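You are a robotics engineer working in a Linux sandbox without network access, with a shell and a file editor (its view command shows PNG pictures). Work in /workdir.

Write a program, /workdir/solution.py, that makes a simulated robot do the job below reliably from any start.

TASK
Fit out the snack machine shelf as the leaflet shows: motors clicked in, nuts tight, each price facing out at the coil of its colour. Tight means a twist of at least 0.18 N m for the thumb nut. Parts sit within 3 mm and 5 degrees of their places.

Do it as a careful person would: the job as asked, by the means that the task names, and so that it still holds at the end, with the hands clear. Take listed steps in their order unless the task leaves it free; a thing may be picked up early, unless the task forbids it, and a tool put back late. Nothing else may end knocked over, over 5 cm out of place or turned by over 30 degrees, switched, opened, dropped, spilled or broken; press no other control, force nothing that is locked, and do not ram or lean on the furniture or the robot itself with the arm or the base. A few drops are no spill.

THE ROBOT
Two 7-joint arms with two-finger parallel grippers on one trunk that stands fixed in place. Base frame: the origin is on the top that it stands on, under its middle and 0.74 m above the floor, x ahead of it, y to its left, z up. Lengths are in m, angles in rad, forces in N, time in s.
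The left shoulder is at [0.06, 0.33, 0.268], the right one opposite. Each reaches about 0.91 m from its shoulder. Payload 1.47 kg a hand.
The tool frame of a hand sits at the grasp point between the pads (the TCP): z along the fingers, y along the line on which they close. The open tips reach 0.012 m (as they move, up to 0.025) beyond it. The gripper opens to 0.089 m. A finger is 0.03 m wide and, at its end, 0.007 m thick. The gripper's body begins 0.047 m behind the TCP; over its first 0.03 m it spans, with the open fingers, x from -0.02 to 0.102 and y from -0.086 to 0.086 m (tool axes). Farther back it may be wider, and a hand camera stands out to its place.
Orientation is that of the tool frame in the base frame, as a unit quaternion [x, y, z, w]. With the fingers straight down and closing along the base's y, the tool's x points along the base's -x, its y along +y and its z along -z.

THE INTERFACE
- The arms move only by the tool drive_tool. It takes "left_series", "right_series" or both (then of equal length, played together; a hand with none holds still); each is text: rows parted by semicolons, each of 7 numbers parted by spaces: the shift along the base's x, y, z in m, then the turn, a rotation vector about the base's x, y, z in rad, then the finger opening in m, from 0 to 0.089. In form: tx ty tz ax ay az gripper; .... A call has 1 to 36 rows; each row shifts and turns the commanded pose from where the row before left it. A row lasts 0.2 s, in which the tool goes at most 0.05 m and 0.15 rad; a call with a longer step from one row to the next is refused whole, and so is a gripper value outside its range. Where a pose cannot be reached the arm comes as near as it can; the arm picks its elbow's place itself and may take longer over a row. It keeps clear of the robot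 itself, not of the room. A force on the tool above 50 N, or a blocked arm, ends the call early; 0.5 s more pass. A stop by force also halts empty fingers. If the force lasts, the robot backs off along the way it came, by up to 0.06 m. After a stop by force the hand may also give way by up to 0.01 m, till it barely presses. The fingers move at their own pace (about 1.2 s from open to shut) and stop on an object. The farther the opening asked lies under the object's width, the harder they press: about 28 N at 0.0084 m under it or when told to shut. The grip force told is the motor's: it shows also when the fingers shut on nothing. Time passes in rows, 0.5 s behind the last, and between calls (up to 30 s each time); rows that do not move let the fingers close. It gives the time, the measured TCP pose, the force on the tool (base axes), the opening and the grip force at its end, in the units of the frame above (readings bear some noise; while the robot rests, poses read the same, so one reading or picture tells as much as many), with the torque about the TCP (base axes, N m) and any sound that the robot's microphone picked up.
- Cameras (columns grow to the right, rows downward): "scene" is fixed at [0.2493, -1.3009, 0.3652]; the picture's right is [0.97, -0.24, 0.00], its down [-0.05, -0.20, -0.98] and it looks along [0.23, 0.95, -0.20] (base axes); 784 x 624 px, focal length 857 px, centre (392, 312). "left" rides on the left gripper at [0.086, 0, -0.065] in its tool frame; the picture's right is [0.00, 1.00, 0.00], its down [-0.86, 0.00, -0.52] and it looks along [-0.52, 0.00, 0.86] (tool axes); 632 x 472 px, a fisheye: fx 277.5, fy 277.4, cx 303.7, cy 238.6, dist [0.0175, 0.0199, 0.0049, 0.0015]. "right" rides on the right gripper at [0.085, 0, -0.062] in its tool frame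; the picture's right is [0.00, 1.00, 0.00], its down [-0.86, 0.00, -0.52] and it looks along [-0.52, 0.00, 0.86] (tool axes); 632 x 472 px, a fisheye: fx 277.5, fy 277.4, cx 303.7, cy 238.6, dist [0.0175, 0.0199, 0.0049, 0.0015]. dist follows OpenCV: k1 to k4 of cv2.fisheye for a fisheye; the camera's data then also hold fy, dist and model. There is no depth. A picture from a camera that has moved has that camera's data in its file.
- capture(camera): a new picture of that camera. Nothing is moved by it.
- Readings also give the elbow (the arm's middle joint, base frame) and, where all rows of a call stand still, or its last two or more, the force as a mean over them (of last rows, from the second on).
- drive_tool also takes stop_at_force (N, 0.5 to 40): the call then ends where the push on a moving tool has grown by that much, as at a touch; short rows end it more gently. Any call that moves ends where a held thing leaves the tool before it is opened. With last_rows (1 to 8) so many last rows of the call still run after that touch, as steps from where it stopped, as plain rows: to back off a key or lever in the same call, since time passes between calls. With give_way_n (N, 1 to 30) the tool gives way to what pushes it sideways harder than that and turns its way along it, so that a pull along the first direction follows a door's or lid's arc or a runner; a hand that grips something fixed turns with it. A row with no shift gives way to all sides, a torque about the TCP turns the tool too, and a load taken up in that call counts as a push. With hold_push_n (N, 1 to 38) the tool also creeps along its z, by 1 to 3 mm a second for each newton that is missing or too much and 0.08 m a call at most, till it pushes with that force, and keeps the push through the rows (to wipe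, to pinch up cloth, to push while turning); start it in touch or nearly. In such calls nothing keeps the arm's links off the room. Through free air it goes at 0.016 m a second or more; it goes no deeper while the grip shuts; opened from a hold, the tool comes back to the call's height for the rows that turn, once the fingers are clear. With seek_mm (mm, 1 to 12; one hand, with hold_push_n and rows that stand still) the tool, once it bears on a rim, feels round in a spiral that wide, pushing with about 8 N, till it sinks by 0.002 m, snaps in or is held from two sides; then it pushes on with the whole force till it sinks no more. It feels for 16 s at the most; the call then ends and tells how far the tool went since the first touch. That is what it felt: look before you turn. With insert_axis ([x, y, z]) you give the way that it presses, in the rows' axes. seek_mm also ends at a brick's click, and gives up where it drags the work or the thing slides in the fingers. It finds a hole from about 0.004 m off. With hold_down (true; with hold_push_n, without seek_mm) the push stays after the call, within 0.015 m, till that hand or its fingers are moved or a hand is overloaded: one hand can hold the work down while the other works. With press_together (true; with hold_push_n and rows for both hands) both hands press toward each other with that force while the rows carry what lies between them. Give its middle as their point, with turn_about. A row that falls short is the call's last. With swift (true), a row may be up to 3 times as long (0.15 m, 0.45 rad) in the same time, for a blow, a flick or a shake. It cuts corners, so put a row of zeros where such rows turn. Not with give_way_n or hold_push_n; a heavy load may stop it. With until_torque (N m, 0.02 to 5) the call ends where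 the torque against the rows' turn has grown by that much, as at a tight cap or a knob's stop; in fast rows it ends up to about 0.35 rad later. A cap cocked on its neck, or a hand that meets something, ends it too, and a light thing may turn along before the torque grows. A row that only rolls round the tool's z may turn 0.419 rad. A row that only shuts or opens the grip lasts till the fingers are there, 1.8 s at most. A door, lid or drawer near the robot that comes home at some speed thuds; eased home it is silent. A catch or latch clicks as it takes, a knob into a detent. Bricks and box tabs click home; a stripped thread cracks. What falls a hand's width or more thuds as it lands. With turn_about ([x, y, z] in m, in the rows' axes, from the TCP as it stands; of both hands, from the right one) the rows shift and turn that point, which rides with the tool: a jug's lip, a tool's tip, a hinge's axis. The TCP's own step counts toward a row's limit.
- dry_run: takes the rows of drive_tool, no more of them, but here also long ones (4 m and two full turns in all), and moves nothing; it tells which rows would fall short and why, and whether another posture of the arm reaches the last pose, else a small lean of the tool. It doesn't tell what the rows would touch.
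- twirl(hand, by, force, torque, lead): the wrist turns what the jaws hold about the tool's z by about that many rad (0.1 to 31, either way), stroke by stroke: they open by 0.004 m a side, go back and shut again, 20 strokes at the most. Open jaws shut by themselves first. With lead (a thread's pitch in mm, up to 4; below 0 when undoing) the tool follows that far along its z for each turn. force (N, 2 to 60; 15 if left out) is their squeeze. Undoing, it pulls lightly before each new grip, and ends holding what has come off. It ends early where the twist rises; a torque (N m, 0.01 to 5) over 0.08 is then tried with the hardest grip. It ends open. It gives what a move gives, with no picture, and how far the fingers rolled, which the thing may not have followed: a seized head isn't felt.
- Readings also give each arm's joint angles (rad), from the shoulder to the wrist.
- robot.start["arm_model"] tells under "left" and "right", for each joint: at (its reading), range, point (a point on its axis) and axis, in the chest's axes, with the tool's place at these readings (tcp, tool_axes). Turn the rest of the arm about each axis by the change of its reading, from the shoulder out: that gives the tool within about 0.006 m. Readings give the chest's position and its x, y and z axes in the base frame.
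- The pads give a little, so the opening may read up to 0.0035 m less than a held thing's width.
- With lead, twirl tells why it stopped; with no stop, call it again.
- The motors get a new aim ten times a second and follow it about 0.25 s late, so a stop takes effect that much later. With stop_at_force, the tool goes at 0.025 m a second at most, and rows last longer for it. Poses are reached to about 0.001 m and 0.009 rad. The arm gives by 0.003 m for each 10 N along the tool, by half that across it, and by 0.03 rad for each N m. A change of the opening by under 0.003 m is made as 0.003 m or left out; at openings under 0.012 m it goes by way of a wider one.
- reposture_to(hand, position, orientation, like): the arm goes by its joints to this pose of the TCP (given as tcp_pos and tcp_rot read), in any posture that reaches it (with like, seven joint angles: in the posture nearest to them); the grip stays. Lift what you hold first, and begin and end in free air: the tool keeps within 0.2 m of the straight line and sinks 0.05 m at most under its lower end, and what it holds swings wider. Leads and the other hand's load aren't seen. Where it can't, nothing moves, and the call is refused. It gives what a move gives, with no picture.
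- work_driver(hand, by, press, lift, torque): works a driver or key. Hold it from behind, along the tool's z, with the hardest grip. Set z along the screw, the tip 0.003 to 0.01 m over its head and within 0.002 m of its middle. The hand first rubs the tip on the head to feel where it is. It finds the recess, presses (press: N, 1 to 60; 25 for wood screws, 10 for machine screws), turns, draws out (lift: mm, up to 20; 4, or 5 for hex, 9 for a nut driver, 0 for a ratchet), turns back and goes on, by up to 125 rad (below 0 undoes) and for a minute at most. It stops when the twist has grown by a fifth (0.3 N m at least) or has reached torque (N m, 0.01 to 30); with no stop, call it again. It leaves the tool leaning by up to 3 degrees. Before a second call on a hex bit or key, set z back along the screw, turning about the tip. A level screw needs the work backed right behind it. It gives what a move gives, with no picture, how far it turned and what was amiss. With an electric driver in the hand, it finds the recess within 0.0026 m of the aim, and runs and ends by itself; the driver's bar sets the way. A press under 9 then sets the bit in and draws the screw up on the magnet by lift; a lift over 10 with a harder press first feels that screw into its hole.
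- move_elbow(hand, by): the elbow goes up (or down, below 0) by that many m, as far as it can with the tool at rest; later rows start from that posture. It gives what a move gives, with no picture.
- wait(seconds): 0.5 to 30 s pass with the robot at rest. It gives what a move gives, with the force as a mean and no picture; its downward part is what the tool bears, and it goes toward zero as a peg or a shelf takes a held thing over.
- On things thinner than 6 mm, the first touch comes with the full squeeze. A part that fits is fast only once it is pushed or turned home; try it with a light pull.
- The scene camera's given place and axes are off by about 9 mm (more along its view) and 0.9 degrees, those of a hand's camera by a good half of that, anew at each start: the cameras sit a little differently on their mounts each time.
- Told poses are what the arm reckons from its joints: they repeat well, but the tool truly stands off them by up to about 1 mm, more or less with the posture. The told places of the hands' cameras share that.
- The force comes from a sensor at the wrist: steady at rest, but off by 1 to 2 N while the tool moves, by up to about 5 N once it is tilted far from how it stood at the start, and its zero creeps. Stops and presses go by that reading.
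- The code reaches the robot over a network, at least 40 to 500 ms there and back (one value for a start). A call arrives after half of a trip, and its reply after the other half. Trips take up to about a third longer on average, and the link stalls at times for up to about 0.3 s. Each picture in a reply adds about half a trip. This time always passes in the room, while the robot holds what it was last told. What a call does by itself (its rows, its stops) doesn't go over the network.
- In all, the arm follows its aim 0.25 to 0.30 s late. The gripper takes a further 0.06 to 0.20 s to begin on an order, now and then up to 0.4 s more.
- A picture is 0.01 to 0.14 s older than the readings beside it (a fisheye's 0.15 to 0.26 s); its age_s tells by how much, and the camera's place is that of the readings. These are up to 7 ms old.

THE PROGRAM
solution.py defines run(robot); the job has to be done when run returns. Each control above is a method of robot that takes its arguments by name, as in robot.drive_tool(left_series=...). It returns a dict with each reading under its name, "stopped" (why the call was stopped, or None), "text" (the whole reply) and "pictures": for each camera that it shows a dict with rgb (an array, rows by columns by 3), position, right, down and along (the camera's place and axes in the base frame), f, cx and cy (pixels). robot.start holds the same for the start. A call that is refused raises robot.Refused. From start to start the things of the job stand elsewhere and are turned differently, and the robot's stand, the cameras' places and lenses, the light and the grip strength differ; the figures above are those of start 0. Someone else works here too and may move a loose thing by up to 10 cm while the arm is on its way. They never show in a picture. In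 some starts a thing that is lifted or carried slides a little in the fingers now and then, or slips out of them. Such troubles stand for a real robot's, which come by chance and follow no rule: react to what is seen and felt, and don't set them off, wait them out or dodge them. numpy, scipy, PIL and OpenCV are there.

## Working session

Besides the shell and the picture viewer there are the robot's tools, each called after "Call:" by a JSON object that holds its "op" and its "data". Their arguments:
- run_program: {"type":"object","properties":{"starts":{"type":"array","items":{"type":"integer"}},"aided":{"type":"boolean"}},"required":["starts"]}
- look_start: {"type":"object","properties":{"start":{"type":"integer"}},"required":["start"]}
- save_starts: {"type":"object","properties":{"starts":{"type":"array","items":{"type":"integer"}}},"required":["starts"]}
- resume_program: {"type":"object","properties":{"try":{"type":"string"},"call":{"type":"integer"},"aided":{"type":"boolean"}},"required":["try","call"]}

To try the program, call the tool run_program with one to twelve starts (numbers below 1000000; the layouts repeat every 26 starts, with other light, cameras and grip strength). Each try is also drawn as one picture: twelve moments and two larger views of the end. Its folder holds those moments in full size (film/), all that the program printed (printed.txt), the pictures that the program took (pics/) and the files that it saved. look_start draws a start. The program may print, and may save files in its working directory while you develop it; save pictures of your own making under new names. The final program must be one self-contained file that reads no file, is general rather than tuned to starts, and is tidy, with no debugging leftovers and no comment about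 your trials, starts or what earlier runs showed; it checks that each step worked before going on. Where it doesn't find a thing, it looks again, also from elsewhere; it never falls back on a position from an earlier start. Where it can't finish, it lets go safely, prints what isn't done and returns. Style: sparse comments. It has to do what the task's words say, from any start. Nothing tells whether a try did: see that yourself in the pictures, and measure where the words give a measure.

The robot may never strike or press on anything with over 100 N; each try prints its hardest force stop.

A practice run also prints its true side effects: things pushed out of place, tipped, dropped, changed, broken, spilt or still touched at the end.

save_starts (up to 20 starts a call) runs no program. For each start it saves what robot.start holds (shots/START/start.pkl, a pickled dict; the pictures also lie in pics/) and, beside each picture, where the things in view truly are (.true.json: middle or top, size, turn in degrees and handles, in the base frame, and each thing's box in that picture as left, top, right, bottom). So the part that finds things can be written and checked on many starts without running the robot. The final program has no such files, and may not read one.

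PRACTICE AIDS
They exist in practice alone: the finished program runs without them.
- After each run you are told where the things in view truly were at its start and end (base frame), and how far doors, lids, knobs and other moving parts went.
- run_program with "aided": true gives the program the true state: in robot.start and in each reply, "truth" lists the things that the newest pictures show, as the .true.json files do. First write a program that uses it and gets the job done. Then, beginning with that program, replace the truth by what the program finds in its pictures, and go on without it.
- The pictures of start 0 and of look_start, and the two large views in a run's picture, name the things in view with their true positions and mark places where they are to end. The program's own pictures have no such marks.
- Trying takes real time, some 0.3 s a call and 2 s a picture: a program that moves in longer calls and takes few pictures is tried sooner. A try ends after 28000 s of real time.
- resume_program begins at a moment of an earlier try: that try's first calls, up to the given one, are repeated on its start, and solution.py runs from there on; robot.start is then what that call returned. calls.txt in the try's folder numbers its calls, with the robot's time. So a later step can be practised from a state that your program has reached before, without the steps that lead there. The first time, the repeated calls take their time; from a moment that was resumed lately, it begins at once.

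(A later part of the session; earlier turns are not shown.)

```bash
cd /workdir; ls src; wc -l src/*; cat src/j_act.py
```

```text
a_math.py
b_shape.py
c_kin.py
d_parts.py
e_arm.py
f_view.py
g_find.py
h_cell.py
i_plan.py
j_act.py
k_job.py
    76 src/a_math.py
   100 src/b_shape.py
    62 src/c_kin.py
   243 src/d_parts.py
   356 src/e_arm.py
   260 src/f_view.py
   308 src/g_find.py
   391 src/h_cell.py
   235 src/i_plan.py
   207 src/j_act.py
   121 src/k_job.py
  2359 total


# ---------------------------------------------------------------- handling a part

PUSH = {DIVIDER: 8, MOTOR: 5, COVER: 8, NUT: 3, **{kind: 4 for kind in COILS.values()}, **{kind: 12 for kind in TAGS.values()}}


class Errand:
    """One arm takes a part and puts it down again, on the table or in its seat."""

    def __init__(self, table, thing, put):
        self.table, self.thing, self.kind, self.arm, self.put, self.pick = table, thing, thing.kind, put.arm, put, put.pick
        self.anchored, self.returns = put is put.pick, 0
        self.patience = 1 if thing.kind in THIN else 3 if thing.kind is NUT else 2
        self.slack = {MOTOR: 0.004, NUT: 0.0015}.get(thing.kind, 0.0023)

    def blame(self, penalty):
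        key = self.arm, self.pick.grasp
        self.thing.failures[key] = self.thing.failures.get(key, 0) + penalty

    def size_up(self):
        """Goes to the part and checks that it and its neighbours are still where they were."""
        table, thing, arm, pick = self.table, self.thing, self.arm, self.pick
        self.blame(1.5)
        table.make_way(arm, [pick.q, self.put.q])
        arm.travel(table.around(arm), pick.poised, arm.nearby(pick.poised, pick.q), max(pick.gape, 0.05))
        self.blame(-1.5)
        view = table.snap(arm)
        if not table.refit(thing, view):
            table.lose(thing, view)
        table.audit(view, thing)
        if any(t.lost for t in table.parts) or apart(self.kind, thing.pose, pick.pose) > 0.006:
            raise Snag('something has moved')
        pick.pose = thing.pose

    def holding(self):
        width = self.pick.grasp.width
        return max(0.5 * width, width - 0.004) < self.arm.read('opening') < width + 0.003

    def grip(self):
        """Closes the fingers on the part; if they miss it, backs off. Tells whether they have it."""
        arm, pick = self.arm, self.pick
        arm.set_jaw(pick.gape)
        if arm.close_in(pick.tool, pick.tool[:3, 2], 0.02, 5) < 0.0025:
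            arm.set_jaw(0.0)
            if self.holding():
                return True
        self.blame(2)
        arm.set_jaw(max(pick.gape, min(arm.read('opening') + 0.006, 0.089)))
        arm.glide(pick.poised, 0.015)
        return False

    def take(self):
        table, thing, arm, pick = self.table, self.thing, self.arm, self.pick
        thing.haunts, arm.sounds = [thing.pose, self.put.pose], ''
        if not self.grip():
            table.lose(thing)
            raise Snag('the grasp missed')
        off = untwist(inv(arm.pose) @ pick.tool) * (1, 0, 1, 0, 1, 0)
        thing.pose, thing.arm, thing.tilted, arm.load = twist(off) @ inv(pick.grasp.pose), arm, False, thing
        if not self.anchored and arm.feel([moved(arm.aim, 0.012 * Z)], 14):
            self.blame(4)
            self.anchored = True
            raise Snag('it is stuck')

    def take_over(self, giver):
        """Takes the part out of the other hand."""
        table, thing, arm, pick = self.table, self.thing, self.arm, self.pick
        table.gauge_load(table.snap(giver.arm))
        giver.arm.glide(pick.pose @ inv(thing.pose), 0.015)
        giver.blame(1)
        self.blame(1)
        arm.travel(table.around(arm), pick.poised, arm.nearby(pick.poised, pick.q), pick.gape)
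        if not (giver.holding() and self.grip()):
            raise Snag('the handover missed')
        thing.pose, thing.arm, giver.arm.load, arm.load = inv(pick.grasp.pose), arm, None, thing
        thing.haunts, self.patience = thing.haunts[:1] + [self.put.pose], 0
        giver.withdraw()
        table.make_way(arm, [self.put.q])

    def bring(self):
        arm, put = self.arm, self.put
        self.blame(1)
        arm.travel(self.table.around(arm), put.hover, arm.nearby(put.hover, put.q))
        self.blame(-1)

    def let_go(self, pose):
        self.thing.pose, self.thing.arm, self.arm.load = pose, None, None
        self.withdraw()

    def withdraw(self):
        arm = self.arm
        arm.set_jaw(max(self.put.gape, min(arm.read('opening'), 0.089)))
        arm.follow(between(arm.aim, arm.aim @ shift(0, 0, -0.015), 0.005)
                   + between(arm.aim @ shift(0, 0, -0.015), arm.aim @ shift(0, 0, -self.put.back), 0.02))
        arm.set_jaw(max(self.put.gape, 0.05))

    def lower(self, seat, push, thorough):
        """Lowers the part into a seat or, with none, onto its rest. Gives the tool's goal and how far short it caught."""
        table, arm, put = self.table, self.arm, self.put
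        side = table.side_view(arm) if thorough else None
        view, target = table.snap(arm), put.pose
        if not self.holding():
            raise Snag('it has slipped out')
        table.gauge_load(view, side)
        if seat is not None:
            table.gauge_shelf(view)
            target = min((table.shelf.pose @ seat @ twin for twin in self.kind.twins), key=lambda T: norm(untwist(inv(T) @ put.pose)[3:]))
        goal = target @ inv(self.thing.pose) @ inv(twist(view.error))
        arm.glide(moved(goal, put.lift * Z), 0.015)
        short = arm.close_in(goal, -Z, min(self.kind.rise, put.lift - 0.012), push, 0.003)
        for _ in range(2):
            aside = (arm.pose - goal)[:3, 3] * (1, 1, 0)
            if short > self.slack and 0.0006 < norm(aside) < 0.003:
                beside = moved(arm.aim, 0.0007 * unit(aside))
                arm.feel([beside, moved(beside, -(short + 0.003) * Z)], push, 0.002)
                short = (arm.pose - goal)[2, 3]
        return goal, short

    def back_up(self, goal):
        self.arm.glide(moved(self.arm.aim, ((goal - self.arm.aim)[2, 3] + self.put.lift) * Z), 0.01)

    def set_down(self):
        for attempt in range(3):
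            goal, short = self.lower(None, 3, attempt > 0)
            if short < 0.003 or attempt == 2:
                break
            self.back_up(goal)
        self.thing.haunts.append(self.put.pose)
        if short >= 0.003 or self.put.topples:
            self.table.lose(self.thing)
        self.let_go(self.put.pose)

    def give_up(self):
        """Frees the hand: takes the part back to where it came from, unless it has fallen or has to stay."""
        table, thing, arm, pick = self.table, self.thing, self.arm, self.pick
        arm.call('wait', seconds=1.0)
        self.returns += 1
        if self.anchored or self.returns > 3:
            if not self.anchored:
                arm.feel([moved(arm.aim, -thing.cloud[:, 2].min() * Z)], 3)
            table.lose(thing)
            self.let_go(thing.placed)
        elif arm.read('opening') < max(0.5 * pick.grasp.width, pick.grasp.width - 0.006):
            thing.pose, thing.arm, arm.load = thing.placed, None, None
            table.lose(thing)
            arm.drive([moved(arm.aim, 0.01 * Z), moved(arm.aim, 0.03 * Z)], pick.gape)
        else:
            self.put, pick.home.lift = pick.home, self.kind.rise + 0.02
            self.bring()
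            self.set_down()

    def fit(self, seat):
        table, thing = self.table, self.thing
        if not self.anchored:
            self.bring()
            self.insert(moved(seat, 0.006 * Z) if self.kind is NUT else seat)
        elif self.kind is MOTOR and not self.click():
            self.blame(4)
            raise Snag('it does not click')
        if self.kind is NUT:
            self.tighten(table.shelf.pose @ seat)
        thing.seat, thing.checked = seat, self.kind is MOTOR or self.put is self.pick
        self.let_go(table.shelf.pose @ seat)
        if not thing.checked:
            table.verify(thing, None if self.kind in THIN else table.snap(self.arm))

    def insert(self, seat):
        arm, kind = self.arm, self.kind
        for attempt in range(5):
            goal, short = self.lower(seat, PUSH[kind], attempt >= self.patience)
            if short > self.slack and attempt >= {MOTOR: 0, NUT: 0, COVER: 1}.get(kind, 2):
                arm.drive([arm.aim] * 5, hold_push_n=10, seek_mm=2 if kind in COILS.values() else 4, insert_axis=[0, 0, -1])
                short = (arm.pose - goal)[2, 3]
                if self.slack < short < 0.5 * kind.rise:
                    arm.feel([moved(arm.aim, -(short + 0.002) * Z)], PUSH[kind], 0.002)
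                    short = (arm.pose - goal)[2, 3]
            if short <= self.slack and (kind is not MOTOR or self.click()):
                return
            self.back_up(goal)
        self.blame(4)
        raise Snag('it does not go in')

    def click(self):
        arm = self.arm
        for force in (20, 32, 40):
            if 'snap' not in arm.sounds:
                arm.feel([moved(arm.aim, -force * 0.0006 * Z)], force, 0.002)
                arm.drive(between(arm.aim, moved(arm.aim, max((arm.pose - arm.aim)[2, 3], 0) * Z), 0.004))
        self.anchored |= 'snap' in arm.sounds
        return 'snap' in arm.sounds

    def tighten(self, seated):
        """Turns the nut down a few strokes at a time, setting the hand back on the stud's axis in between."""
        arm, self.anchored = self.arm, True
        self.thing.haunts = [moved(seated, rise * Z) for rise in (0, 0.003, 0.006)]
        home = np.r_[arm.pose[:2, 3], seated[2, 3] + 0.008 + tip(self.pick.grasp.width)]
        for _ in range(8):
            stopped = arm.call('twirl', hand=arm.name, by=9, force=20, torque=0.25, lead=1.0) or ''
            arm.catch_up(True)
            if 'torque asked' in stopped:
                return
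            if arm.read('opening') < 0.028:
                break
            arm.jaw = min(float(arm.read('opening')), 0.039)
            arm.feel([hanging(home, heading(arm.pose))], 8, 0.002)
        raise Snag('the nut does not get tight')
```

```bash
cd /workdir; cat src/e_arm.py; cat src/c_kin.py
```

```text
# ---------------------------------------------------------------- arms

class Snag(Exception):
    """A step did not go as planned."""


class Refusal(Snag):
    """The robot would not do it, and nothing moved."""


BALL = np.array([unit(v) for v in itertools.product((-1, 0, 1), repeat=3) if any(v)])
LINK_RADII = np.array([55, 50, 65, 65, 66, 54, 54, 54, 54, 50, 46, 46, 48, 60, 58, 50]) * MM
BERTH = 0.175, 0.21  # the least and the safe distance of a wrist from the other arm's column and upper arm
STRIDES = np.array([0.7, 0.6, 0.7, 0.7, 1.0, 1.0, 1.8])  # over longer ones the robot may pick a way of its own
RISES = np.array([0, 0.012, 0.024, 0.036, 0.05, 0.07, 0.09, 0.12, 0.16, 0.2, 0.25, 0.3])


def corners_of(boxes):
    return np.concatenate([boxes[:, [0, 1, 2], pick] for pick in itertools.product((0, 1), repeat=3)])


def boxes_gap(boxes, points, most=0.03):
    """The least distance from any of the boxes to any of the points, which are given as three rows."""
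    boxes = boxes.astype(np.float32)
    for axis in range(3):
        points = points[:, (points[axis] > boxes[:, axis, 0].min() - most) & (points[axis] < boxes[:, axis, 1].max() + most)]
    squares = sum(np.maximum(np.maximum(boxes[:, axis, :1] - points[axis], points[axis] - boxes[:, axis, 1:]), 0) ** 2
                  for axis in range(3))
    return float(squares.min(initial=most ** 2)) ** 0.5


def between(start, end, reach, swing=0.13):
    """Poses along a straight move, at most reach and swing apart."""
    step, roll = end[:3, 3] - start[:3, 3], untwist(end @ inv(start))[3:]
    count = int(max(1, np.ceil(norm(step) / reach), np.ceil(norm(roll) / swing)))
    return [frame(Rotation.from_rotvec(roll * s).as_matrix() @ start[:3, :3], start[:3, 3] + step * s)
            for s in np.arange(1, count + 1) / count]


def thinned(poses):
    """As few of some closely spaced poses as will do for rows."""
    rows = [poses[0]]
    for T, ahead in zip(poses[1:], poses[2:]):
        step = untwist(inv(rows[-1]) @ ahead)
        if norm(step[:3]) > 0.036 or norm(step[3:]) > 0.14:
            rows += between(rows[-1], T, 0.045, 0.145)
    return rows + between(rows[-1], poses[-1], 0.045, 0.145)


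def alike(q0, q1):
    """Whether the arm gets from one posture to the other by itself, with no swing of its elbow or flip of its wrist."""
    return (np.abs(q0 - q1)[[2, 4, 6]] < (0.5, 1.2, 2.6)).all() and min(q0[5], q1[5]) > 0.25 and max(q0[3], q1[3]) < 2.9


def shortest(joints, places, firsts, lasts, clear, tries):
    """The cheapest chain of postures whose legs prove clear. The first ones may begin it and the next end it, at a cost."""
    a, b, count = len(firsts), len(firsts) + len(lasts), len(joints)
    costs = np.zeros((count + 2, count + 2))
    costs[:count, :count] = 0.1 + norm(places[:, None] - places) + 0.1 * norm(joints[:, None] - joints)
    costs[:, :a] = costs[a:b] = 0
    costs[count, :a], costs[a:b, count + 1] = np.add(firsts, 0.1), np.add(lasts, 0.1)
    proven = set()
    for _ in range(tries):
        before, chain = dijkstra(costs, indices=count, return_predecessors=True)[1], [count + 1]
        while chain[0] >= 0 and chain[0] != count:
            chain.insert(0, before[chain[0]])
        if chain[0] < 0:
            break
        for leg in zip(chain[1:-2], chain[2:-1]):
            if leg not in proven and not clear(*joints[list(leg)]):
                costs[leg] = 0
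                break
            proven.add(leg)
        else:
            return list(joints[chain[1:-1]])
    return None


class Surroundings:
    """What an arm has to keep clear of: points on things, the table top and the walls."""

    def __init__(self, points, column, floor, walls, posts):
        self.points, self.floor, self.walls = np.vstack([points, column]).T.astype(np.float32, 'C'), floor, walls
        self.tree, self.posts = cKDTree(points), posts

    def berth(self, centres):
        wrist = np.concatenate([centres[:, -3:], 2 * centres[:, -1:] - centres[:, -2:-1]], 1)
        return norm(wrist[:, :, None] - self.posts).min((1, 2))

    def room_gap(self, points):
        return (self.walls[:, 2] - points[:, :2] @ self.walls[:, :2].T).min(initial=1.0)

    def gap(self, T, boxes, hull, most):
        hull, back = carry(T, hull), inv(T).astype(np.float32)
        gap = min(hull[:, 2].min() - self.floor, self.room_gap(hull))
        return gap if gap < 0 else min(gap, boxes_gap(boxes, back[:3, :3] @ self.points + back[:3, 3:], most))

    def hand_gap(self, T, opening, most=0.03):
        boxes = hand_boxes(opening)
        return self.gap(T, boxes, corners_of(boxes), most)

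    def load_gap(self, T, kind, most=0.03):
        return self.gap(T, kind.bounds[None], kind.hull, most)

    def links_gap(self, centres):
        gaps = np.minimum(self.tree.query(centres, distance_upper_bound=0.2)[0], centres[..., 2] - self.floor)
        walls = (self.walls[:, 2] - centres[..., :2] @ self.walls[:, :2].T).min(-1, initial=1.0)
        return (np.minimum(gaps, walls) - LINK_RADII).min(-1)


class Arm:
    def __init__(self, robot, state, name):
        self.robot, self.state, self.name = robot, state, name
        self.chain = Chain(state['arm_model'][name], frame(np.array(state['chest axes']).T, state['chest position']))
        self.aim, self.jaw, self.load = self.pose, min(self.read('opening'), 0.089), None
        self.column, self.camera, self.sounds = Thing(COLUMN, shift(*self.chain.shoulder[:2])), None, ''

    def read(self, key):
        return np.array(self.state[f'{self.name}_{key}'], float)

    @property
    def pose(self):
        return frame(Rotation.from_quat(self.read('tcp_rot')).as_matrix(), self.read('tcp_pos'))

    @property
    def joints(self):
        return self.read('joint angles')

    @property
    def hand(self):
        return Thing(hand_kind(int(round(self.read('opening') / MM))), self.pose)

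    def posts(self, q=None):
        """Points along the column and, given a posture, the upper arm."""
        column = np.linspace(self.chain.shoulder * (1, 1, 0), self.chain.shoulder, 8)
        return column if q is None else np.vstack([column, np.linspace(column[-1], self.chain.forward(q)[1][0, 3], 8)])

    def links(self, q):
        """The centres of balls that cover the arm; the last three are its wrist."""
        T, points, axes = self.chain.forward(q)
        shoulder, elbow, wrist, flange = points[:, 0], points[:, 3], points[:, 5], T[:, :3, 3] - 0.165 * T[:, :3, 2]
        upper = [shoulder + (points[:, 2] - shoulder) * along + axes[:, 1] * aside
                 for along, aside in ((0, 0.052), (0.3, 0.04), (0.45, 0), (0.8, 0))]
        inward = -self.chain.sense * axes[:, 4]
        bend = wrist + inward * 0.265
        fore = [elbow + (bend - elbow) * along - axes[:, 3] * aside
                for along, aside in ((0, 0), (0, 0.064), (0.5, 0.062), (1, 0.055), (1, 0))]
        fore += [wrist + inward * back - axes[:, 5] * aside for back, aside in ((0.19, 0), (0.13, 0.015), (0.07, 0.05), (0, 0.042))]
        return np.stack(upper + fore + [wrist, flange - 0.075 * T[:, :3, 2], flange], 1)

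    def cloud(self, q):
        """Points on the hand and on the space round the links that the robot keeps the other arm out of."""
        balls = self.links(q)[0][:, None] + (LINK_RADII[:, None, None] + 0.02) * BALL
        boxes = hand_boxes(self.read('opening'))
        hand = boxes.mean(2)[:, None] + np.ptp(boxes, axis=2)[:, None] / 2 * np.sign(BALL)
        return np.vstack([balls.reshape(-1, 3), carry(self.chain.forward(q)[0][0], hand.reshape(-1, 3))])

    def postures(self, goals, around=None):
        """The handiest joint angles for each tool pose and their cost, which is infinite out of reach."""
        goals = np.array(goals).reshape(-1, 4, 4)
        best, costs = np.zeros((len(goals), 7)), np.full(len(goals), np.inf)
        for swing, wrist in ((0, 0), (0, 1.3), (0, -1.3), (0.5, 0), (-0.5, 0), (0.85, 0.7), (-0.85, -0.7)):
            pending = np.flatnonzero(costs > 0.5 + 2 * abs(swing))
            if len(pending):
                q, found = self.chain.settle(goals[pending], self.chain.seeds(goals[pending], swing, wrist), 18)
                q[:, [0, 4, 6]] = wrap(q[:, [0, 4, 6]])
                gap = around.links_gap(self.links(q)) if around else 1.0
                cost = np.where(found & (gap > 0.012), self.strain(q) + 3 * np.exp(-np.abs(gap) / 0.025), np.inf)
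                better = cost < costs[pending]
                best[pending[better]], costs[pending[better]] = q[better], cost[better]
        return best, costs

    def nearby(self, goal, q):
        """The joint angles for a tool pose in the same posture as q, if there are any."""
        q, found = self.chain.settle(goal[None], q[None])
        return q[0] if found[0] and self.strain(q)[0] < np.inf else None

    def strain(self, q):
        room = self.chain.room(q)
        tight = np.maximum(1 - room / (0.3, 0.3, 0.3, 0.2, 0.5, 0.3, 0.55), 0)
        cost = (4 * (tight ** 2).sum(1) + 2 * np.abs(q[:, 2]) + 2 * q[:, 2] ** 2 + 0.3 * q[:, 4] ** 2
                + 4 * np.exp(-(q[:, 5] / 0.25) ** 2) + 2 * (q[:, 5] < 0) + 3 * np.maximum(1 - q[:, 3], 0))
        return np.where(room.min(1) > 0.05, cost, np.inf)

    def path(self, q0, q1):
        """Closely spaced joint angles from one posture to another, and the tool's poses there."""
        places = self.chain.forward(np.linspace(q0, q1, 5))[0][:, :3, 3]
        joints = np.linspace(q0, q1, int(max(norm(np.diff(places, axis=0)).sum() / 0.011, np.abs(q1 - q0).max() / 0.07)) + 2)
        return joints, self.chain.forward(joints)[0]

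    def vias(self, q0, q1, level):
        """Postures scattered about the way between two others, and about the first if that is cramped."""
        random, count = np.random.default_rng(0), 150
        shares = np.clip(random.uniform((0, -0.7, -0.7), (1, 1.7, 1.7), (count, 3)), 0, 1)
        seeds, scatter = q0 + (q1 - q0) * shares[:, (0, 1, 1, 1, 1, 1, 2)], random.uniform(0.2, 1, count)
        seeds[:, 6] += scatter * random.normal(0, 0.6, count)
        poses = self.chain.forward(seeds)[0]
        outward = poses[:, :2, 3] - self.chain.shoulder[:2]
        radius = np.abs(norm(outward) + scatter * random.normal(-0.04, 0.08, count) - 0.17) + 0.17
        poses[:, :2, 3] = self.chain.shoulder[:2] + unit(outward) * radius[:, None]
        poses[:, 2, 3] = level + 0.3 * random.uniform(0.3, 1, count) ** 2
        joints, found = self.chain.settle(poses, seeds, 12)
        joints = np.vstack([joints[found], q0 + random.normal(0, 0.45, (count * (self.strain(q0[None])[0] > 8), 7))])
        return joints[self.chain.room(joints).min(1) > 0.1]

    def route(self, around, start, q0, goal, q1, opening, load=None, squeeze=0.0):
        """Postures along a short clear way, the first above the start and the last above the goal.

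        The load is a kind and its pose in the hand."""
        ends = np.array([start[:3, 3], goal[:3, 3]])
        margin = (0.016 + 0.05 * load[0].shape.radius if load and alike(q0, q1) else 0.022) - squeeze
        elbow_room = min(0.005, around.links_gap(self.links(q0))[0] - 0.003) - squeeze
        berth = min(BERTH[1], around.berth(self.links([q0, q1])).min() - 0.006)

        def roomy(joints):
            centres = self.links(joints)
            return (around.links_gap(centres) > elbow_room) & (around.berth(centres) > berth)

        def free(T, most=np.inf):
            need = min(most, margin, 0.002 + 0.5 * norm(ends - T[:3, 3]).min())
            return (around.hand_gap(T, opening, 1.01 * need) > need
                    and (not load or around.load_gap(T @ load[1], load[0], 1.01 * need) > need))

        def clear(a, b):
            joints, poses = self.path(a, b)
            return all(free(poses[i]) for i in np.argsort((np.arange(len(poses)) * 0.382 + 0.5) % 1)) and roomy(joints).all()

        def above(T, q):
            poses, stops = np.array([moved(T, rise * Z) for rise in RISES]), []
            joints, found = self.chain.settle(poses, np.tile(q, (len(RISES), 1)))
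            found = found & (self.chain.room(joints).min(1) > 0.01) & roomy(joints) | (RISES == 0)
            for T, q, rise, reached in zip(poses, joints, RISES, found):
                if reached and free(T):
                    stops.append((q, rise))
                elif not reached or stops and rise > 0.05 and not free(T, 0.003):
                    break
            return stops

        firsts, lasts = above(start, q0), above(goal, q1)
        for wide in (False, True) if firsts and lasts else ():
            if wide:
                firsts, lasts, margin = firsts[::3], lasts[::3], min(margin, 0.016)
            nodes = [q for q, _ in firsts + lasts]
            if wide:
                vias = self.vias(q0, q1, ends[:, 2].min())
                vias = vias[roomy(vias)]
                nodes += [q for q, T in zip(vias, self.chain.forward(vias)[0]) if free(T)]
            found = shortest(np.array(nodes), self.chain.forward(nodes)[0][:, :3, 3],
                             [rise for _, rise in firsts], [rise for _, rise in lasts], clear, 500 if wide else 70)
            if found:
                return found
        return None

    def call(self, control, **arguments):
        try:
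            self.state.update({'heard': None, **getattr(self.robot, control)(**arguments)})
        except self.robot.Refused as refusal:
            raise Refusal(refusal) from None
        self.sounds += self.state['heard'] or ''
        return self.state['stopped']

    def drive(self, poses, jaw=None, **options):
        """Plays tool poses as rows and tells why the call stopped, if it did."""
        self.jaw = self.jaw if jaw is None else jaw
        stopped = None
        for first in range(0, len(poses), 36):
            rows = []
            for T in poses[first:first + 36]:
                rows.append([*(T[:3, 3] - self.aim[:3, 3]), *untwist(T @ inv(self.aim))[3:], self.jaw])
                self.aim = T
            series = '; '.join(' '.join(f'{v:.5f}' for v in row) for row in rows)
            stopped = self.call('drive_tool', **{self.name + '_series': series}, **options)
            if stopped:
                break
        self.catch_up(stopped or 'hold_push_n' in options)
        return stopped

    def catch_up(self, fully):
        lag = untwist(inv(self.aim) @ self.pose)
        if fully:
            self.aim = self.pose
        elif norm(self.read('wrist_force')) < 5:
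            self.aim = self.aim @ twist(lag * (1 if norm(lag[:3]) > 0.0035 or norm(lag[3:]) > 0.035 else 0.15))

    def follow(self, poses, jaw=None):
        for _ in range(2):
            stopped = self.drive(poses, jaw)
            miss = untwist(inv(poses[-1]) @ self.pose)
            if stopped:
                raise Snag(stopped)
            if norm(miss[:3]) < 0.004 and norm(miss[3:]) < 0.04:
                return
            if norm(miss[:3]) > 0.012:
                break
            poses = between(self.aim, poses[-1], 0.005)
        raise Snag('the arm fell short')

    def glide(self, goal, reach=0.03, jaw=None):
        self.follow(between(self.aim, goal, reach), jaw)

    def feel(self, goals, force, reach=0.004):
        """Moves through the goals until it touches something, and tells whether it did."""
        stopped = self.drive([T for a, b in zip([self.aim, *goals], goals) for T in between(a, b, reach)], stop_at_force=force)
        if stopped and 'force' not in stopped:
            raise Snag(stopped)
        return bool(stopped)

    def close_in(self, goal, way, last, force, beyond=0.0):
        """Feels its way to the goal, making up for its lag before the last stretch; tells how far short it stopped."""
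        if not self.feel([moved(goal, -way * max(last + 0.006, 0.7 * (goal - self.aim)[:3, 3] @ way)), moved(goal, -way * (last + 0.004))], force):
            aim = goal @ inv(self.pose) @ self.aim
            self.feel([moved(aim, -way * last), moved(aim, way * beyond)], force, 0.002)
        return (goal - self.pose)[:3, 3] @ way

    def set_jaw(self, opening):
        self.drive([self.aim], opening)

    def way(self, around, goal, q, jaw=None, squeeze=0.0):
        opening, load = max(jaw or 0, self.read('opening')), self.load and (self.load.kind, self.load.pose)
        return self.route(around, self.aim, self.joints, goal, q, opening, load, squeeze)

    def travel(self, around, goal, q, jaw=None, replans=2):
        knots = None if q is None else self.way(around, goal, q, jaw) or self.way(around, goal, q, jaw, 0.01)
        if knots is None:
            raise Snag('no clear way')
        tops = self.chain.forward(knots)[0]
        by_rows, rows = self.load and alike(self.joints, q), between(self.aim, tops[0], 0.025)
        for first, last in zip(knots, knots[1:]):
            by_joints = not by_rows and np.abs(last - first).max() > 0.35
            stops = np.linspace(first, last, 2 + int(by_joints * (np.abs(last - first) / STRIDES).max()))
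            for a, b in zip(stops, stops[1:]):
                poses = self.path(a, b)[1]
                if by_joints:
                    if rows and norm(untwist(inv(self.aim) @ rows[-1]) * (1, 1, 1, 0.1, 0.1, 0.1)) > 0.003:
                        self.follow(rows)
                    rows = []
                    if replans and np.abs(self.joints - a).max() > 0.7:
                        return self.travel(around, goal, q, jaw, replans - 1)
                    if self.reposture(poses[-1], b):
                        continue
                rows += thinned(poses)
        self.follow(rows + [tops[-1]] + between(tops[-1], goal, 0.025), jaw)

    def reposture(self, goal, q):
        try:
            stopped = self.call('reposture_to', hand=self.name, position=goal[:3, 3].tolist(), like=q.tolist(),
                                orientation=Rotation.from_matrix(goal[:3, :3]).as_quat().tolist())
        except Refusal:
            return False
        self.aim = goal
        self.catch_up(stopped)
        if stopped:
            raise Snag(stopped)
        return True

# ---------------------------------------------------------------- arm kinematics

def spin(axis, angles):
    K = np.cross(np.eye(3), axis)
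    return np.eye(3) + np.sin(angles)[:, None, None] * K + (1 - np.cos(angles))[:, None, None] * (K @ K)


class Chain:
    def __init__(self, model, chest):
        self.at = np.array(model['at'])
        self.range = np.array(model['range'])
        self.points = carry(chest, model['point'])
        self.axes = unit(model['axis']) @ chest[:3, :3].T
        self.tool = chest @ frame(Rotation.from_matrix(np.array(model['tool_axes']).T).as_matrix(), model['tcp'])
        self.shoulder = self.points[0]
        self.sense = np.sign(self.axes[0, 2])

    def forward(self, q):
        q = np.atleast_2d(q) - self.at
        R, t = np.tile(np.eye(3), (len(q), 1, 1)), np.zeros((len(q), 3))
        points, axes = [], []
        for i in range(7):
            points.append(R @ self.points[i] + t)
            axes.append(R @ self.axes[i])
            R = R @ spin(self.axes[i], q[:, i])
            t = points[-1] - R @ self.points[i]
        T = np.tile(np.eye(4), (len(q), 1, 1))
        T[:, :3, :3] = R @ self.tool[:3, :3]
        T[:, :3, 3] = R @ self.tool[:3, 3] + t
        return T, np.stack(points, 1), np.stack(axes, 1)

    def settle(self, goals, q, rounds=30, free=(0, 1, 3, 4, 5, 6)):
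        """Newton steps toward the goals; unless it is set free, the elbow's swing (third joint) is held."""
        q = np.array(q, float)
        for _ in range(rounds):
            T, points, axes = self.forward(q)
            swing = Rotation.from_matrix(goals[:, :3, :3] @ T[:, :3, :3].transpose(0, 2, 1)).as_rotvec()
            error = np.c_[goals[:, :3, 3] - T[:, :3, 3], 0.2 * swing]
            miss = norm(error)
            if miss.max() < 1e-5:
                break
            J = np.concatenate([np.cross(axes, T[:, None, :3, 3] - points), 0.2 * axes], 2)[:, free]
            step = np.linalg.solve(J @ J.transpose(0, 2, 1) + 1e-4 * np.eye(len(free)), J @ error[..., None])[..., 0]
            q[:, free] += step / np.maximum(1, np.abs(step).max(1, keepdims=True) / 0.4)
        return q, miss < 5e-4

    def seeds(self, goals, swing, wrist):
        reach = goals[:, :3, 3] - 0.2 * goals[:, :3, 2] - self.shoulder
        azimuth = np.arctan2(reach[:, 1], reach[:, 0])
        far = np.clip(np.hypot(reach[:, 0], reach[:, 1]), 0.2, 0.75)
        q = np.zeros((len(goals), 7))
        q[:, 0] = self.sense * azimuth - swing * 0.8
        q[:, 1], q[:, 2], q[:, 3] = 2.6 * far - 1.15, swing, 3.4 - 2.6 * far
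        q[:, 4], q[:, 5] = wrist, 1.0
        rest = self.forward(q)[0][:, :3, :3].transpose(0, 2, 1) @ goals[:, :3, :3]
        q[:, 6] = self.sense * np.arctan2(rest[:, 1, 0] - rest[:, 0, 1], rest[:, 0, 0] + rest[:, 1, 1])
        return q

    def room(self, q):
        return np.minimum(q - self.range[:, 0], self.range[:, 1] - q)
```

```bash
cd /workdir; cat src/k_job.py; ls runs/026_start75* | head -80; cat dev/ck.py; cat dev/z_dev.py
```

```text
# ---------------------------------------------------------------- the job

STEPS = [(kind, shift(*np.array(place) * MM)) for kind, place in (
    *((DIVIDER, (x, -19.3, FLOOR)) for x in (-36, 36)),
    *((MOTOR, (x, 105.7, FLOOR)) for x in LANES.values()),
    *((COILS[colour], (x, 64, 6)) for colour, x in LANES.items()),
    (COVER, (0, STUD_Y, POST_TOP)),
    *((NUT, (x, STUD_Y, 67)) for x in (-36, 36)),
    *((TAGS[colour], (x, POCKET_Y, 9.5)) for colour, x in LANES.items()))]


class Job:
    def __init__(self, robot):
        self.table, self.errands = Table(robot), []

    def pending(self):
        return [(kind, seat) for kind, seat in STEPS
                if not any(t.checked and np.array_equal(t.seat, seat) for t in self.table.parts)]

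    def find_lost(self):
        if self.table.shelf.lost:
            self.table.follow_shelf()
        for thing in self.table.parts:
            if thing.lost:
                self.table.locate(thing, thing.middle)
                self.table.follow_stands()

    def plan(self, kind, seat):
        """The next errand toward a seat, and whether it ends there."""
        seated = self.table.shelf.pose @ seat
        loose = [t for t in self.table.parts if t.kind is kind and t.seat is None]
        for thing in sorted(loose, key=lambda t: tilt(t.pose, seated) + norm(t.middle - seated[:3, 3]) + 0.1 * sum(t.failures.values())):
            planner, (off, angle) = Planner(self.table, thing), misfit(kind, thing.pose, seated)
            stays = angle < 0.2 and (kind is NUT and off < 0.0078 or kind is MOTOR and off < 0.004 and sum(thing.failures.values()) < 4)
            put, final = (planner.in_place(), True) if stays else planner.next_move(seated)
            if put:
                return Errand(self.table, thing, put), final
        for thing in loose:
            thing.failures[None] = thing.failures.get(None, 0) + 0.1
            self.table.lose(thing)
        raise Snag('no way to take it')

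    def attempt(self, kind, seat):
        table = self.table
        self.recover()
        self.find_lost()
        for thing in [t for t in table.parts if t.kind is kind and not t.checked]:
            off, angle = misfit(kind, thing.pose, table.shelf.pose @ seat)
            if thing.seat is not None or kind not in (MOTOR, NUT) and off < 0.002 and angle < 0.05:
                thing.seat, thing.pose = seat, table.shelf.pose @ seat
                return table.verify(thing)
        errand, final = self.plan(kind, seat)
        self.errands = [errand]
        errand.size_up()
        errand.take()
        if final:
            return errand.fit(seat)
        errand.bring()
        if not errand.put.onward:
            return errand.set_down()
        taker = Errand(table, errand.thing, errand.put.onward)
        self.errands.append(taker)
        taker.take_over(errand)
        taker.fit(seat)

    def recover(self):
        for errand in self.errands:
            if errand.arm.load:
                errand.give_up()
        for arm in self.table.arms.values():
            self.table.edge_away(arm)

    def prepare(self):
        table = self.table
        for stage in (table.survey, table.find_shelf, table.take_stock):
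            things = list(table.things)
            try:
                stage()
            except Snag as snag:
                print(f'Looking round: {snag}')
                table.things = things
                self.recover()
                stage()

    def work(self):
        tries = {}
        while self.pending():
            kind, seat = self.pending()[0]
            tries[id(seat)] = tries.get(id(seat), 0) + 1
            if tries[id(seat)] > 14:
                raise Snag(f'the {kind.name} cannot be fitted')
            try:
                self.attempt(kind, seat)
            except Snag as snag:
                print(f'{kind.name}: {snag}')

    def stand_clear(self):
        for _ in range(5):
            try:
                self.recover()
                for arm in self.table.arms.values():
                    if arm.aim[2, 3] < 0.17:
                        arm.glide(moved(arm.aim, (0.2 - arm.aim[2, 3]) * Z))
                return
            except Snag as snag:
                print(f'Standing clear: {snag}')


def run(robot):
    job = Job(robot)
    try:
        job.prepare()
        job.work()
    except Snag as snag:
        print(f'Stopped: {snag}')
    finally:
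        job.stand_clear()
    left = [kind.name for kind, _ in job.pending()]
    print('Not done: ' + ', '.join(left) if left else 'All parts are fitted.')
calls.txt
ck0008_snap.pkl
ck0013_snap.pkl
ck0017_snap.pkl
ck0022_snap.pkl
ck0025_snap.pkl
ck0029_snap.pkl
ck0033_snap.pkl
ck0037_snap.pkl
ck0044_snap.pkl
ck0048_snap.pkl
ck0053_snap.pkl
ck0061_snap.pkl
ck0065_snap.pkl
ck0070_snap.pkl
ck0078_snap.pkl
ck0083_snap.pkl
ck0083_try00.pkl
ck0091_snap.pkl
ck0103_snap.pkl
ck0116_snap.pkl
ck0116_try01.pkl
ck0130_snap.pkl
ck0145_snap.pkl
ck0161_snap.pkl
ck0168_snap.pkl
ck0168_try02.pkl
ck0173_snap.pkl
ck0181_snap.pkl
ck0191_try03.pkl
ck0196_snap.pkl
ck0208_snap.pkl
ck0214_try03.pkl
ck0218_snap.pkl
ck0226_snap.pkl
ck0236_try04.pkl
ck0242_snap.pkl
ck0253_snap.pkl
ck0259_try04.pkl
ck0264_snap.pkl
ck0272_snap.pkl
ck0280_try05.pkl
ck0287_snap.pkl
ck0295_snap.pkl
ck0303_snap.pkl
ck0303_try06.pkl
ck0308_snap.pkl
ck0316_snap.pkl
ck0324_snap.pkl
ck0324_try07.pkl
ck0333_snap.pkl
ck0341_snap.pkl
ck0347_snap.pkl
ck0357_snap.pkl
ck0362_snap.pkl
ck0371_snap.pkl
ck0376_snap.pkl
ck0381_snap.pkl
ck0381_try07.pkl
ck0385_snap.pkl
ck0393_snap.pkl
ck0401_snap.pkl
ck0401_try08.pkl
ck0406_snap.pkl
ck0414_snap.pkl
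ck0422_snap.pkl
ck0422_try09.pkl
ck0428_snap.pkl
ck0436_snap.pkl
ck0453_snap.pkl
ck0453_try10.pkl
ck0458_snap.pkl
ck0466_snap.pkl
ck0483_snap.pkl
ck0483_try11.pkl
ck0489_snap.pkl
ck0500_snap.pkl
ck0511_snap.pkl
ck0511_try12.pkl
ck0516_snap.pkl
import glob
for f in sorted(glob.glob('/workdir/src/[a-y]_*.py')): exec(compile(open(f).read(),f,'exec'))
exec(compile(open('/workdir/dev/z_dev.py').read(),'z_dev','exec'))
exec(open('/workdir/dev/lib.py').read().split("np.set_printoptions",1)[1].split('\n',1)[1])
DEV['echo']=True
def ck(run,pat,i=0,views=True):
    f=sorted(glob.glob(f'/workdir/runs/{run}/ck{pat}*.pkl'))[i]; d=load_ck(f,None,views); DEV['truth']=d['truth']; return d['job']


# ================= development only
import io, os, pickle, sys, time, traceback
np.set_printoptions(suppress=True, precision=2, linewidth=200)
KINDS = {k.name: k for k in (SHELF, DIVIDER, MOTOR, COVER, NUT, LEAFLET, RACK, HOLDER, FULL_RACK, COLUMN, MAST, *COILS.values(), *TAGS.values())}
GRASPS = {id(g): (k.name, i) for k in KINDS.values() for i, g in enumerate(k.grasps)}
DEV = dict(calls=0, job=None, views=0, log=None, truth=[])
RESUME = None
cv2.setNumThreads(1)


class Pk(pickle.Pickler):
    def persistent_id(s, o):
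        if isinstance(o, Kind): return 'k', o.name
        if isinstance(o, Grasp): return ('g',) + GRASPS[id(o)]
        if isinstance(o, Counted): return 'r',
        if isinstance(o, Chain): return 'c', o.name
        if isinstance(o, View) and s.short: return 'v', o.file, o.arm, o.camera, o.error
        if isinstance(o, Camera): return 'm', o.name, o.picture, o.error, o.doubt, o.wood
    def reducer_override(s, o):
        if isinstance(o, type) and o.__name__ in ('Job', 'Table', 'Arm', 'Thing', 'Hold', 'Errand'): return eval, ('__import__("builtins").DEVG["%s"]' % o.__name__,)
        return NotImplemented
import builtins; builtins.DEVG = globals()


def load_view(file, arm, camera, error):
    d = pickle.load(open(file, 'rb')); v = View.__new__(View)
    v.camera, v.arm, v.opening, v.told, v.error, v.layers, v.file = camera, arm, d['opening'], d['told'], error, {}, file
    v.other_hand = Thing(hand_kind(d['hand'][0]), d['hand'][1]) if 'hand' in d else Thing(hand_kind(89), shift(0, 0, 5))
    v.image = cv2.imdecode(d['png'], 1); v.name = os.path.basename(file)[:-4]
    wood = camera.wood; camera.wood = d['wood']; develop(v, np.zeros(len(camera.rays), bool)); camera.wood = wood
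    return v


def load_ck(file, robot=None, views=True):
    start = pickle.load(open(os.path.dirname(file) + '/model.pkl', 'rb')); cams = {}; memo = {}
    class Up(pickle.Unpickler):
        def persistent_load(s, p):
            if p[0] == 'k': return KINDS[p[1]]
            if p[0] == 'g': return KINDS[p[1]].grasps[min(p[2], len(KINDS[p[1]].grasps) - 1)]
            if p[0] == 'r': return robot
            if p[0] == 'c':
                c = Chain(start['arm_model'][p[1]], frame(np.array(start['chest axes']).T, start['chest position'])); c.name = p[1]; return c
            if p[0] == 'v':
                if p[1] not in memo: memo[p[1]] = load_view(os.path.dirname(file) + '/../' + p[1], *p[2:]) if views else None
                return memo[p[1]]
            if p[0] == 'm':
                if p[1] not in cams:
                    c = cams[p[1]] = Camera(dict(p[2], rgb=np.zeros((472, 632, 3)))); c.name, c.picture, c.error, c.doubt, c.wood = p[1:]
                return cams[p[1]]
    d = Up(open(file, 'rb')).load(); tb = d['job'].table; tb.__dict__.setdefault('floor', 0.0); tb.__dict__.setdefault('stands', [t for t in tb.things if t.kind in (RACK, HOLDER)]); d['job'].__dict__.setdefault('errands', [])
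    for t in tb.things: t.__dict__.setdefault('refits', 0); t.__dict__.setdefault('checked', t.seat is not None)
    for a in tb.arms.values(): a.__dict__.setdefault('sounds', '')
    return d


def log(*a):
    if DEV['log']: print('%d t%.0f c%.0f' % (DEV['calls'], DEV['job'].table.state['time'] if DEV['job'] else 0, time.process_time()), *a, file=DEV['log'], flush=True)
    elif DEV.get('echo'): print(*a)


def checkpoint(tag, **extra):
    if not DEV['log']: return
    st = DEV['job'].table.state; keep = {k: st.pop(k) for k in ('pictures', 'arm_model') if k in st}
    p = Pk(open('ck%04d_%s.pkl' % (DEV['calls'], tag), 'wb')); p.short = True
    p.dump(dict(job=DEV['job'], truth=DEV['truth'], **extra)); st.update(keep)


def pstr(T): return '%s r%s' % (np.round(T[:3, 3] * 1000, 1).tolist(), np.round(np.degrees(Rotation.from_matrix(T[:3, :3]).as_rotvec()), 1).tolist())


def vs_truth(thing):
    want = {'red coil': 'red snack', 'yellow coil': 'yellow snack', 'green coil': 'green snack', 'motor': 'coil motor', 'rack of dividers': 'rack'}.get(thing.kind.name, thing.kind.name)
    c = [t for t in DEV['truth'] if want in t['name'] and not (want == 'divider' and 'rack' in t['name'])]
    if not c or thing.arm: return ''
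    t = min(c, key=lambda t: norm(thing.middle - t['centre']))
    return 'ERR %s yaw%.0f tilt %.0f/%.0f' % (np.round((thing.middle - t['centre']) * 1000).tolist(), np.degrees(wrap(heading(thing.pose) - np.radians(t['yaw']))), np.degrees(np.arccos(np.clip(thing.pose[2, 2], -1, 1))), t['tilt'])


class Counted:
    def __init__(s, robot): s.robot, s.start, s.Refused = robot, robot.start, robot.Refused
    def __getattr__(s, name):
        def call(**a):
            DEV['calls'] += 1
            try: r = getattr(s.robot, name)(**a)
            except s.Refused as e:
                log('  !', name, 'REFUSED', str(e)[:200]); raise
            for t in r.get('truth') or []:
                DEV['truth'] = [u for u in DEV['truth'] if u['name'] != t['name'] or norm(np.subtract(u['centre'], t['centre'])) > 0.012] + [t]
            h = a.get('hand') or ('left' if 'left_series' in a else 'right' if 'right_series' in a else None)
            if h:
                log('  .', name[:5], h[0], '%dr' % (a.get(h + '_series', '').count(';') + 1), {k: v for k, v in a.items() if k in ('stop_at_force', 'seek_mm', 'hold_push_n')} or '', np.round(np.array(r[h + '_tcp_pos']) * 1000, 1).tolist(), 'F', r[h + '_wrist_force'], 'op %.1f' % (r[h + '_opening'] * 1000), r.get('heard') or '', (r['stopped'] or '')[:110], r['text'].split('chest axes')[-1].split('\n', 1)[-1].replace('\n', '|')[:150] if name == 'twirl' or 'seek_mm' in a else '')
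            return r
        return call


def spy(cls, name, after):
    f = getattr(cls, name)
    def g(s, *a, **k):
        try: r = f(s, *a, **k)
        except Snag as e:
            if not getattr(e, 'told', 0): log('SNAG in', name, e)
            e.told = 1; raise
        after(s, r, *a); return r
    setattr(cls, name, g)


def before(cls, name, pre):
    f = getattr(cls, name)
    def g(s, *a, **k):
        pre(s, *a); return f(s, *a, **k)
    setattr(cls, name, g)


_camera = Camera.__init__
def _cam(s, picture): _camera(s, picture); s.picture = {k: v for k, v in picture.items() if k != 'rgb'}
Camera.__init__ = _cam


def _snap(s, v, arm):
    if not DEV['log']: return
    arm.camera.name = arm.name; v.file = os.path.basename(os.getcwd()) + '/v%04d.pkl' % DEV['calls']
    pickle.dump(dict(png=cv2.imencode('.png', v.image)[1], told=v.told, hand=(int(round(s.other(arm).read('opening') / MM)), v.other_hand.pose), opening=v.opening, wood=arm.camera.wood), open('../' + v.file, 'wb'))
    log('snap', arm.name); checkpoint('snap')


def held_err(t): return vs_truth(Thing(t.kind, t.placed))
def desc(t): return 'None' if t is None else '%s m%.0f l%.0f e%.2f c%.2f x%.0f %s %s' % (t.kind.name, t.merit, getattr(t, 'lead', -1), t.edge_share, t.colour_share, t.extent, 'TILTED' if t.tilted else '', vs_truth(t) or pstr(t.pose))
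def gidx(h): return '%s g%d c%.1f gape%.0f back%.0f' % (h.arm.name, GRASPS[id(h.grasp)][1], h.cost, h.gape * 1000, h.back * 1000)
spy(Table, 'snap', _snap)
spy(Table, 'search', lambda s, r, *a: log('search', desc(r)))
spy(Table, 'calibrate', lambda s, r, *a: log('calibrate %.2f' % r, vs_truth(s.shelf), [np.round(a.camera.error * 1000, 1).tolist() for a in s.arms.values()]))
spy(Table, 'refit', lambda s, r, t, v: log('refit', r, t.kind.name, pstr(t.pose @ inv(DEV['was'])).split(' r')[1], np.round((t.middle - carry(DEV['was'], t.kind.shape.middle)) * 1000, 1), vs_truth(t)))
before(Table, 'refit', lambda s, t, v: DEV.update(was=t.pose))
before(Table, 'gauge_load', lambda s, v, *a: DEV.update(was=v.arm.load.pose))
spy(Table, 'gauge_load', lambda s, r, v, side=None: log('gauge_load', 'SIDE' if side else '', np.round((v.arm.load.middle - carry(DEV['was'], v.arm.load.kind.shape.middle)) * 1000, 1), pstr(v.arm.load.pose @ inv(DEV['was'])).split(' r')[1], held_err(v.arm.load)))
before(Table, 'gauge_shelf', lambda s, v: DEV.update(was=s.shelf.pose))
spy(Table, 'gauge_shelf', lambda s, r, v: log('gauge_shelf %.2f' % (lambda a, b: a / (b + 1))(*sight(s.shelf, v, s.known()).support()), pstr(inv(DEV['was']) @ s.shelf.pose), 'view', np.round(v.error[:3] * 1000, 1)))
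spy(Table, 'follow_stands', lambda s, r: log('stands', *[t.kind.name + ' ' + vs_truth(t) for t in s.stands]))
spy(Table, 'lose', lambda s, r, t, *a: log('LOSE', t.kind.name))
spy(Job, 'plan', lambda s, r, *a: log('PLAN', r[0].kind.name, 'final' if r[1] else 'rest', 'pick', gidx(r[0].pick), 'put', gidx(r[0].put), 'lift%.0f' % (r[0].put.lift * 1000), 'ONWARD %s %s' % (gidx(r[0].put.onward), pstr(r[0].put.pose)) if r[0].put.onward else ''))
spy(Errand, 'lower', lambda s, r, *a: log('lower short %.1f' % (r[1] * 1000), 'off', np.round((s.arm.pose - r[0])[:3, 3] @ s.table.shelf.pose[:3, :3] * 1000, 1)))
Job.done = property(lambda s: len(STEPS) - len(s.pending()))
before(Job, 'attempt', lambda s, *a: (log('ATTEMPT', s.done, a[0].name), checkpoint('try%02d' % s.done)))
spy(Table, 'inspect', lambda s, r, t: log('inspect', desc(r), 'off', np.round((r.middle - t.middle) @ s.shelf.pose[:3, :3] * 1000, 1), pstr(inv(t.pose) @ r.pose).split(' r')[1]))
for _c, _names in ((Errand, 'size_up take take_over bring set_down insert tighten let_go give_up fit'), (Table, 'verify look'), (Job, 'attempt prepare recover find_lost')):
    for _n in _names.split():
        if hasattr(_c, _n): spy(_c, _n, lambda *a: None)
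DROP = {}
ONLY = None
if ONLY: STEPS[:] = [STEPS[i] for i in ONLY]
def _drop(e):
    if DROP.get(e.kind.name, 0) > 0 and not e.returns and e.put is not e.pick:
        DROP[e.kind.name] -= 1; a = e.arm; log('FORCED DROP', e.kind.name)
        a.glide(moved(a.aim, 0.06 * Z)); away = unit((e.put.tool - a.aim)[:3, 3] * (1, 1, 0))
        T = moved(a.aim, np.random.uniform(0.02, 0.1) * away)
        if e.table.around(a).hand_gap(T, 0.04) > 0.01: a.glide(T)
        a.set_jaw(0.04); a.set_jaw(0.0); raise Snag('dropped')
before(Errand, 'bring', _drop)
_job = Job.__init__
def _init(s, robot):
    if RESUME:
        ck = load_ck(RESUME, robot); s.__dict__.update(ck['job'].__dict__); DEV['truth'] = ck['truth']
        s.table.state.update({k: v for k, v in robot.start.items() if k != 'pictures'}); s.prepare = lambda: None
        Job.prepare = lambda s: None; del s.prepare
        DEV['calls'] = int(os.path.basename(RESUME)[2:6]); open('model.pkl', 'wb').write(open(os.path.dirname(RESUME) + '/model.pkl', 'rb').read())
    else:
        _job(s, robot); pickle.dump({k: v for k, v in robot.start.items() if k != 'pictures'}, open('model.pkl', 'wb'))
        for a in s.table.arms.values(): a.chain.name = a.name
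    DEV['job'] = s
Job.__init__ = _init
_run = run
def run(robot):
    DEV['log'] = open('log.txt', 'w'); DEV['truth'] = list(robot.start.get('truth') or [])
    try: _run(Counted(robot))
    except Exception: log(traceback.format_exc()); print(traceback.format_exc()[-500:])
    import resource
    log('END done', DEV['job'].done, 'MB', resource.getrusage(0).ru_maxrss // 1024); checkpoint('end')
```

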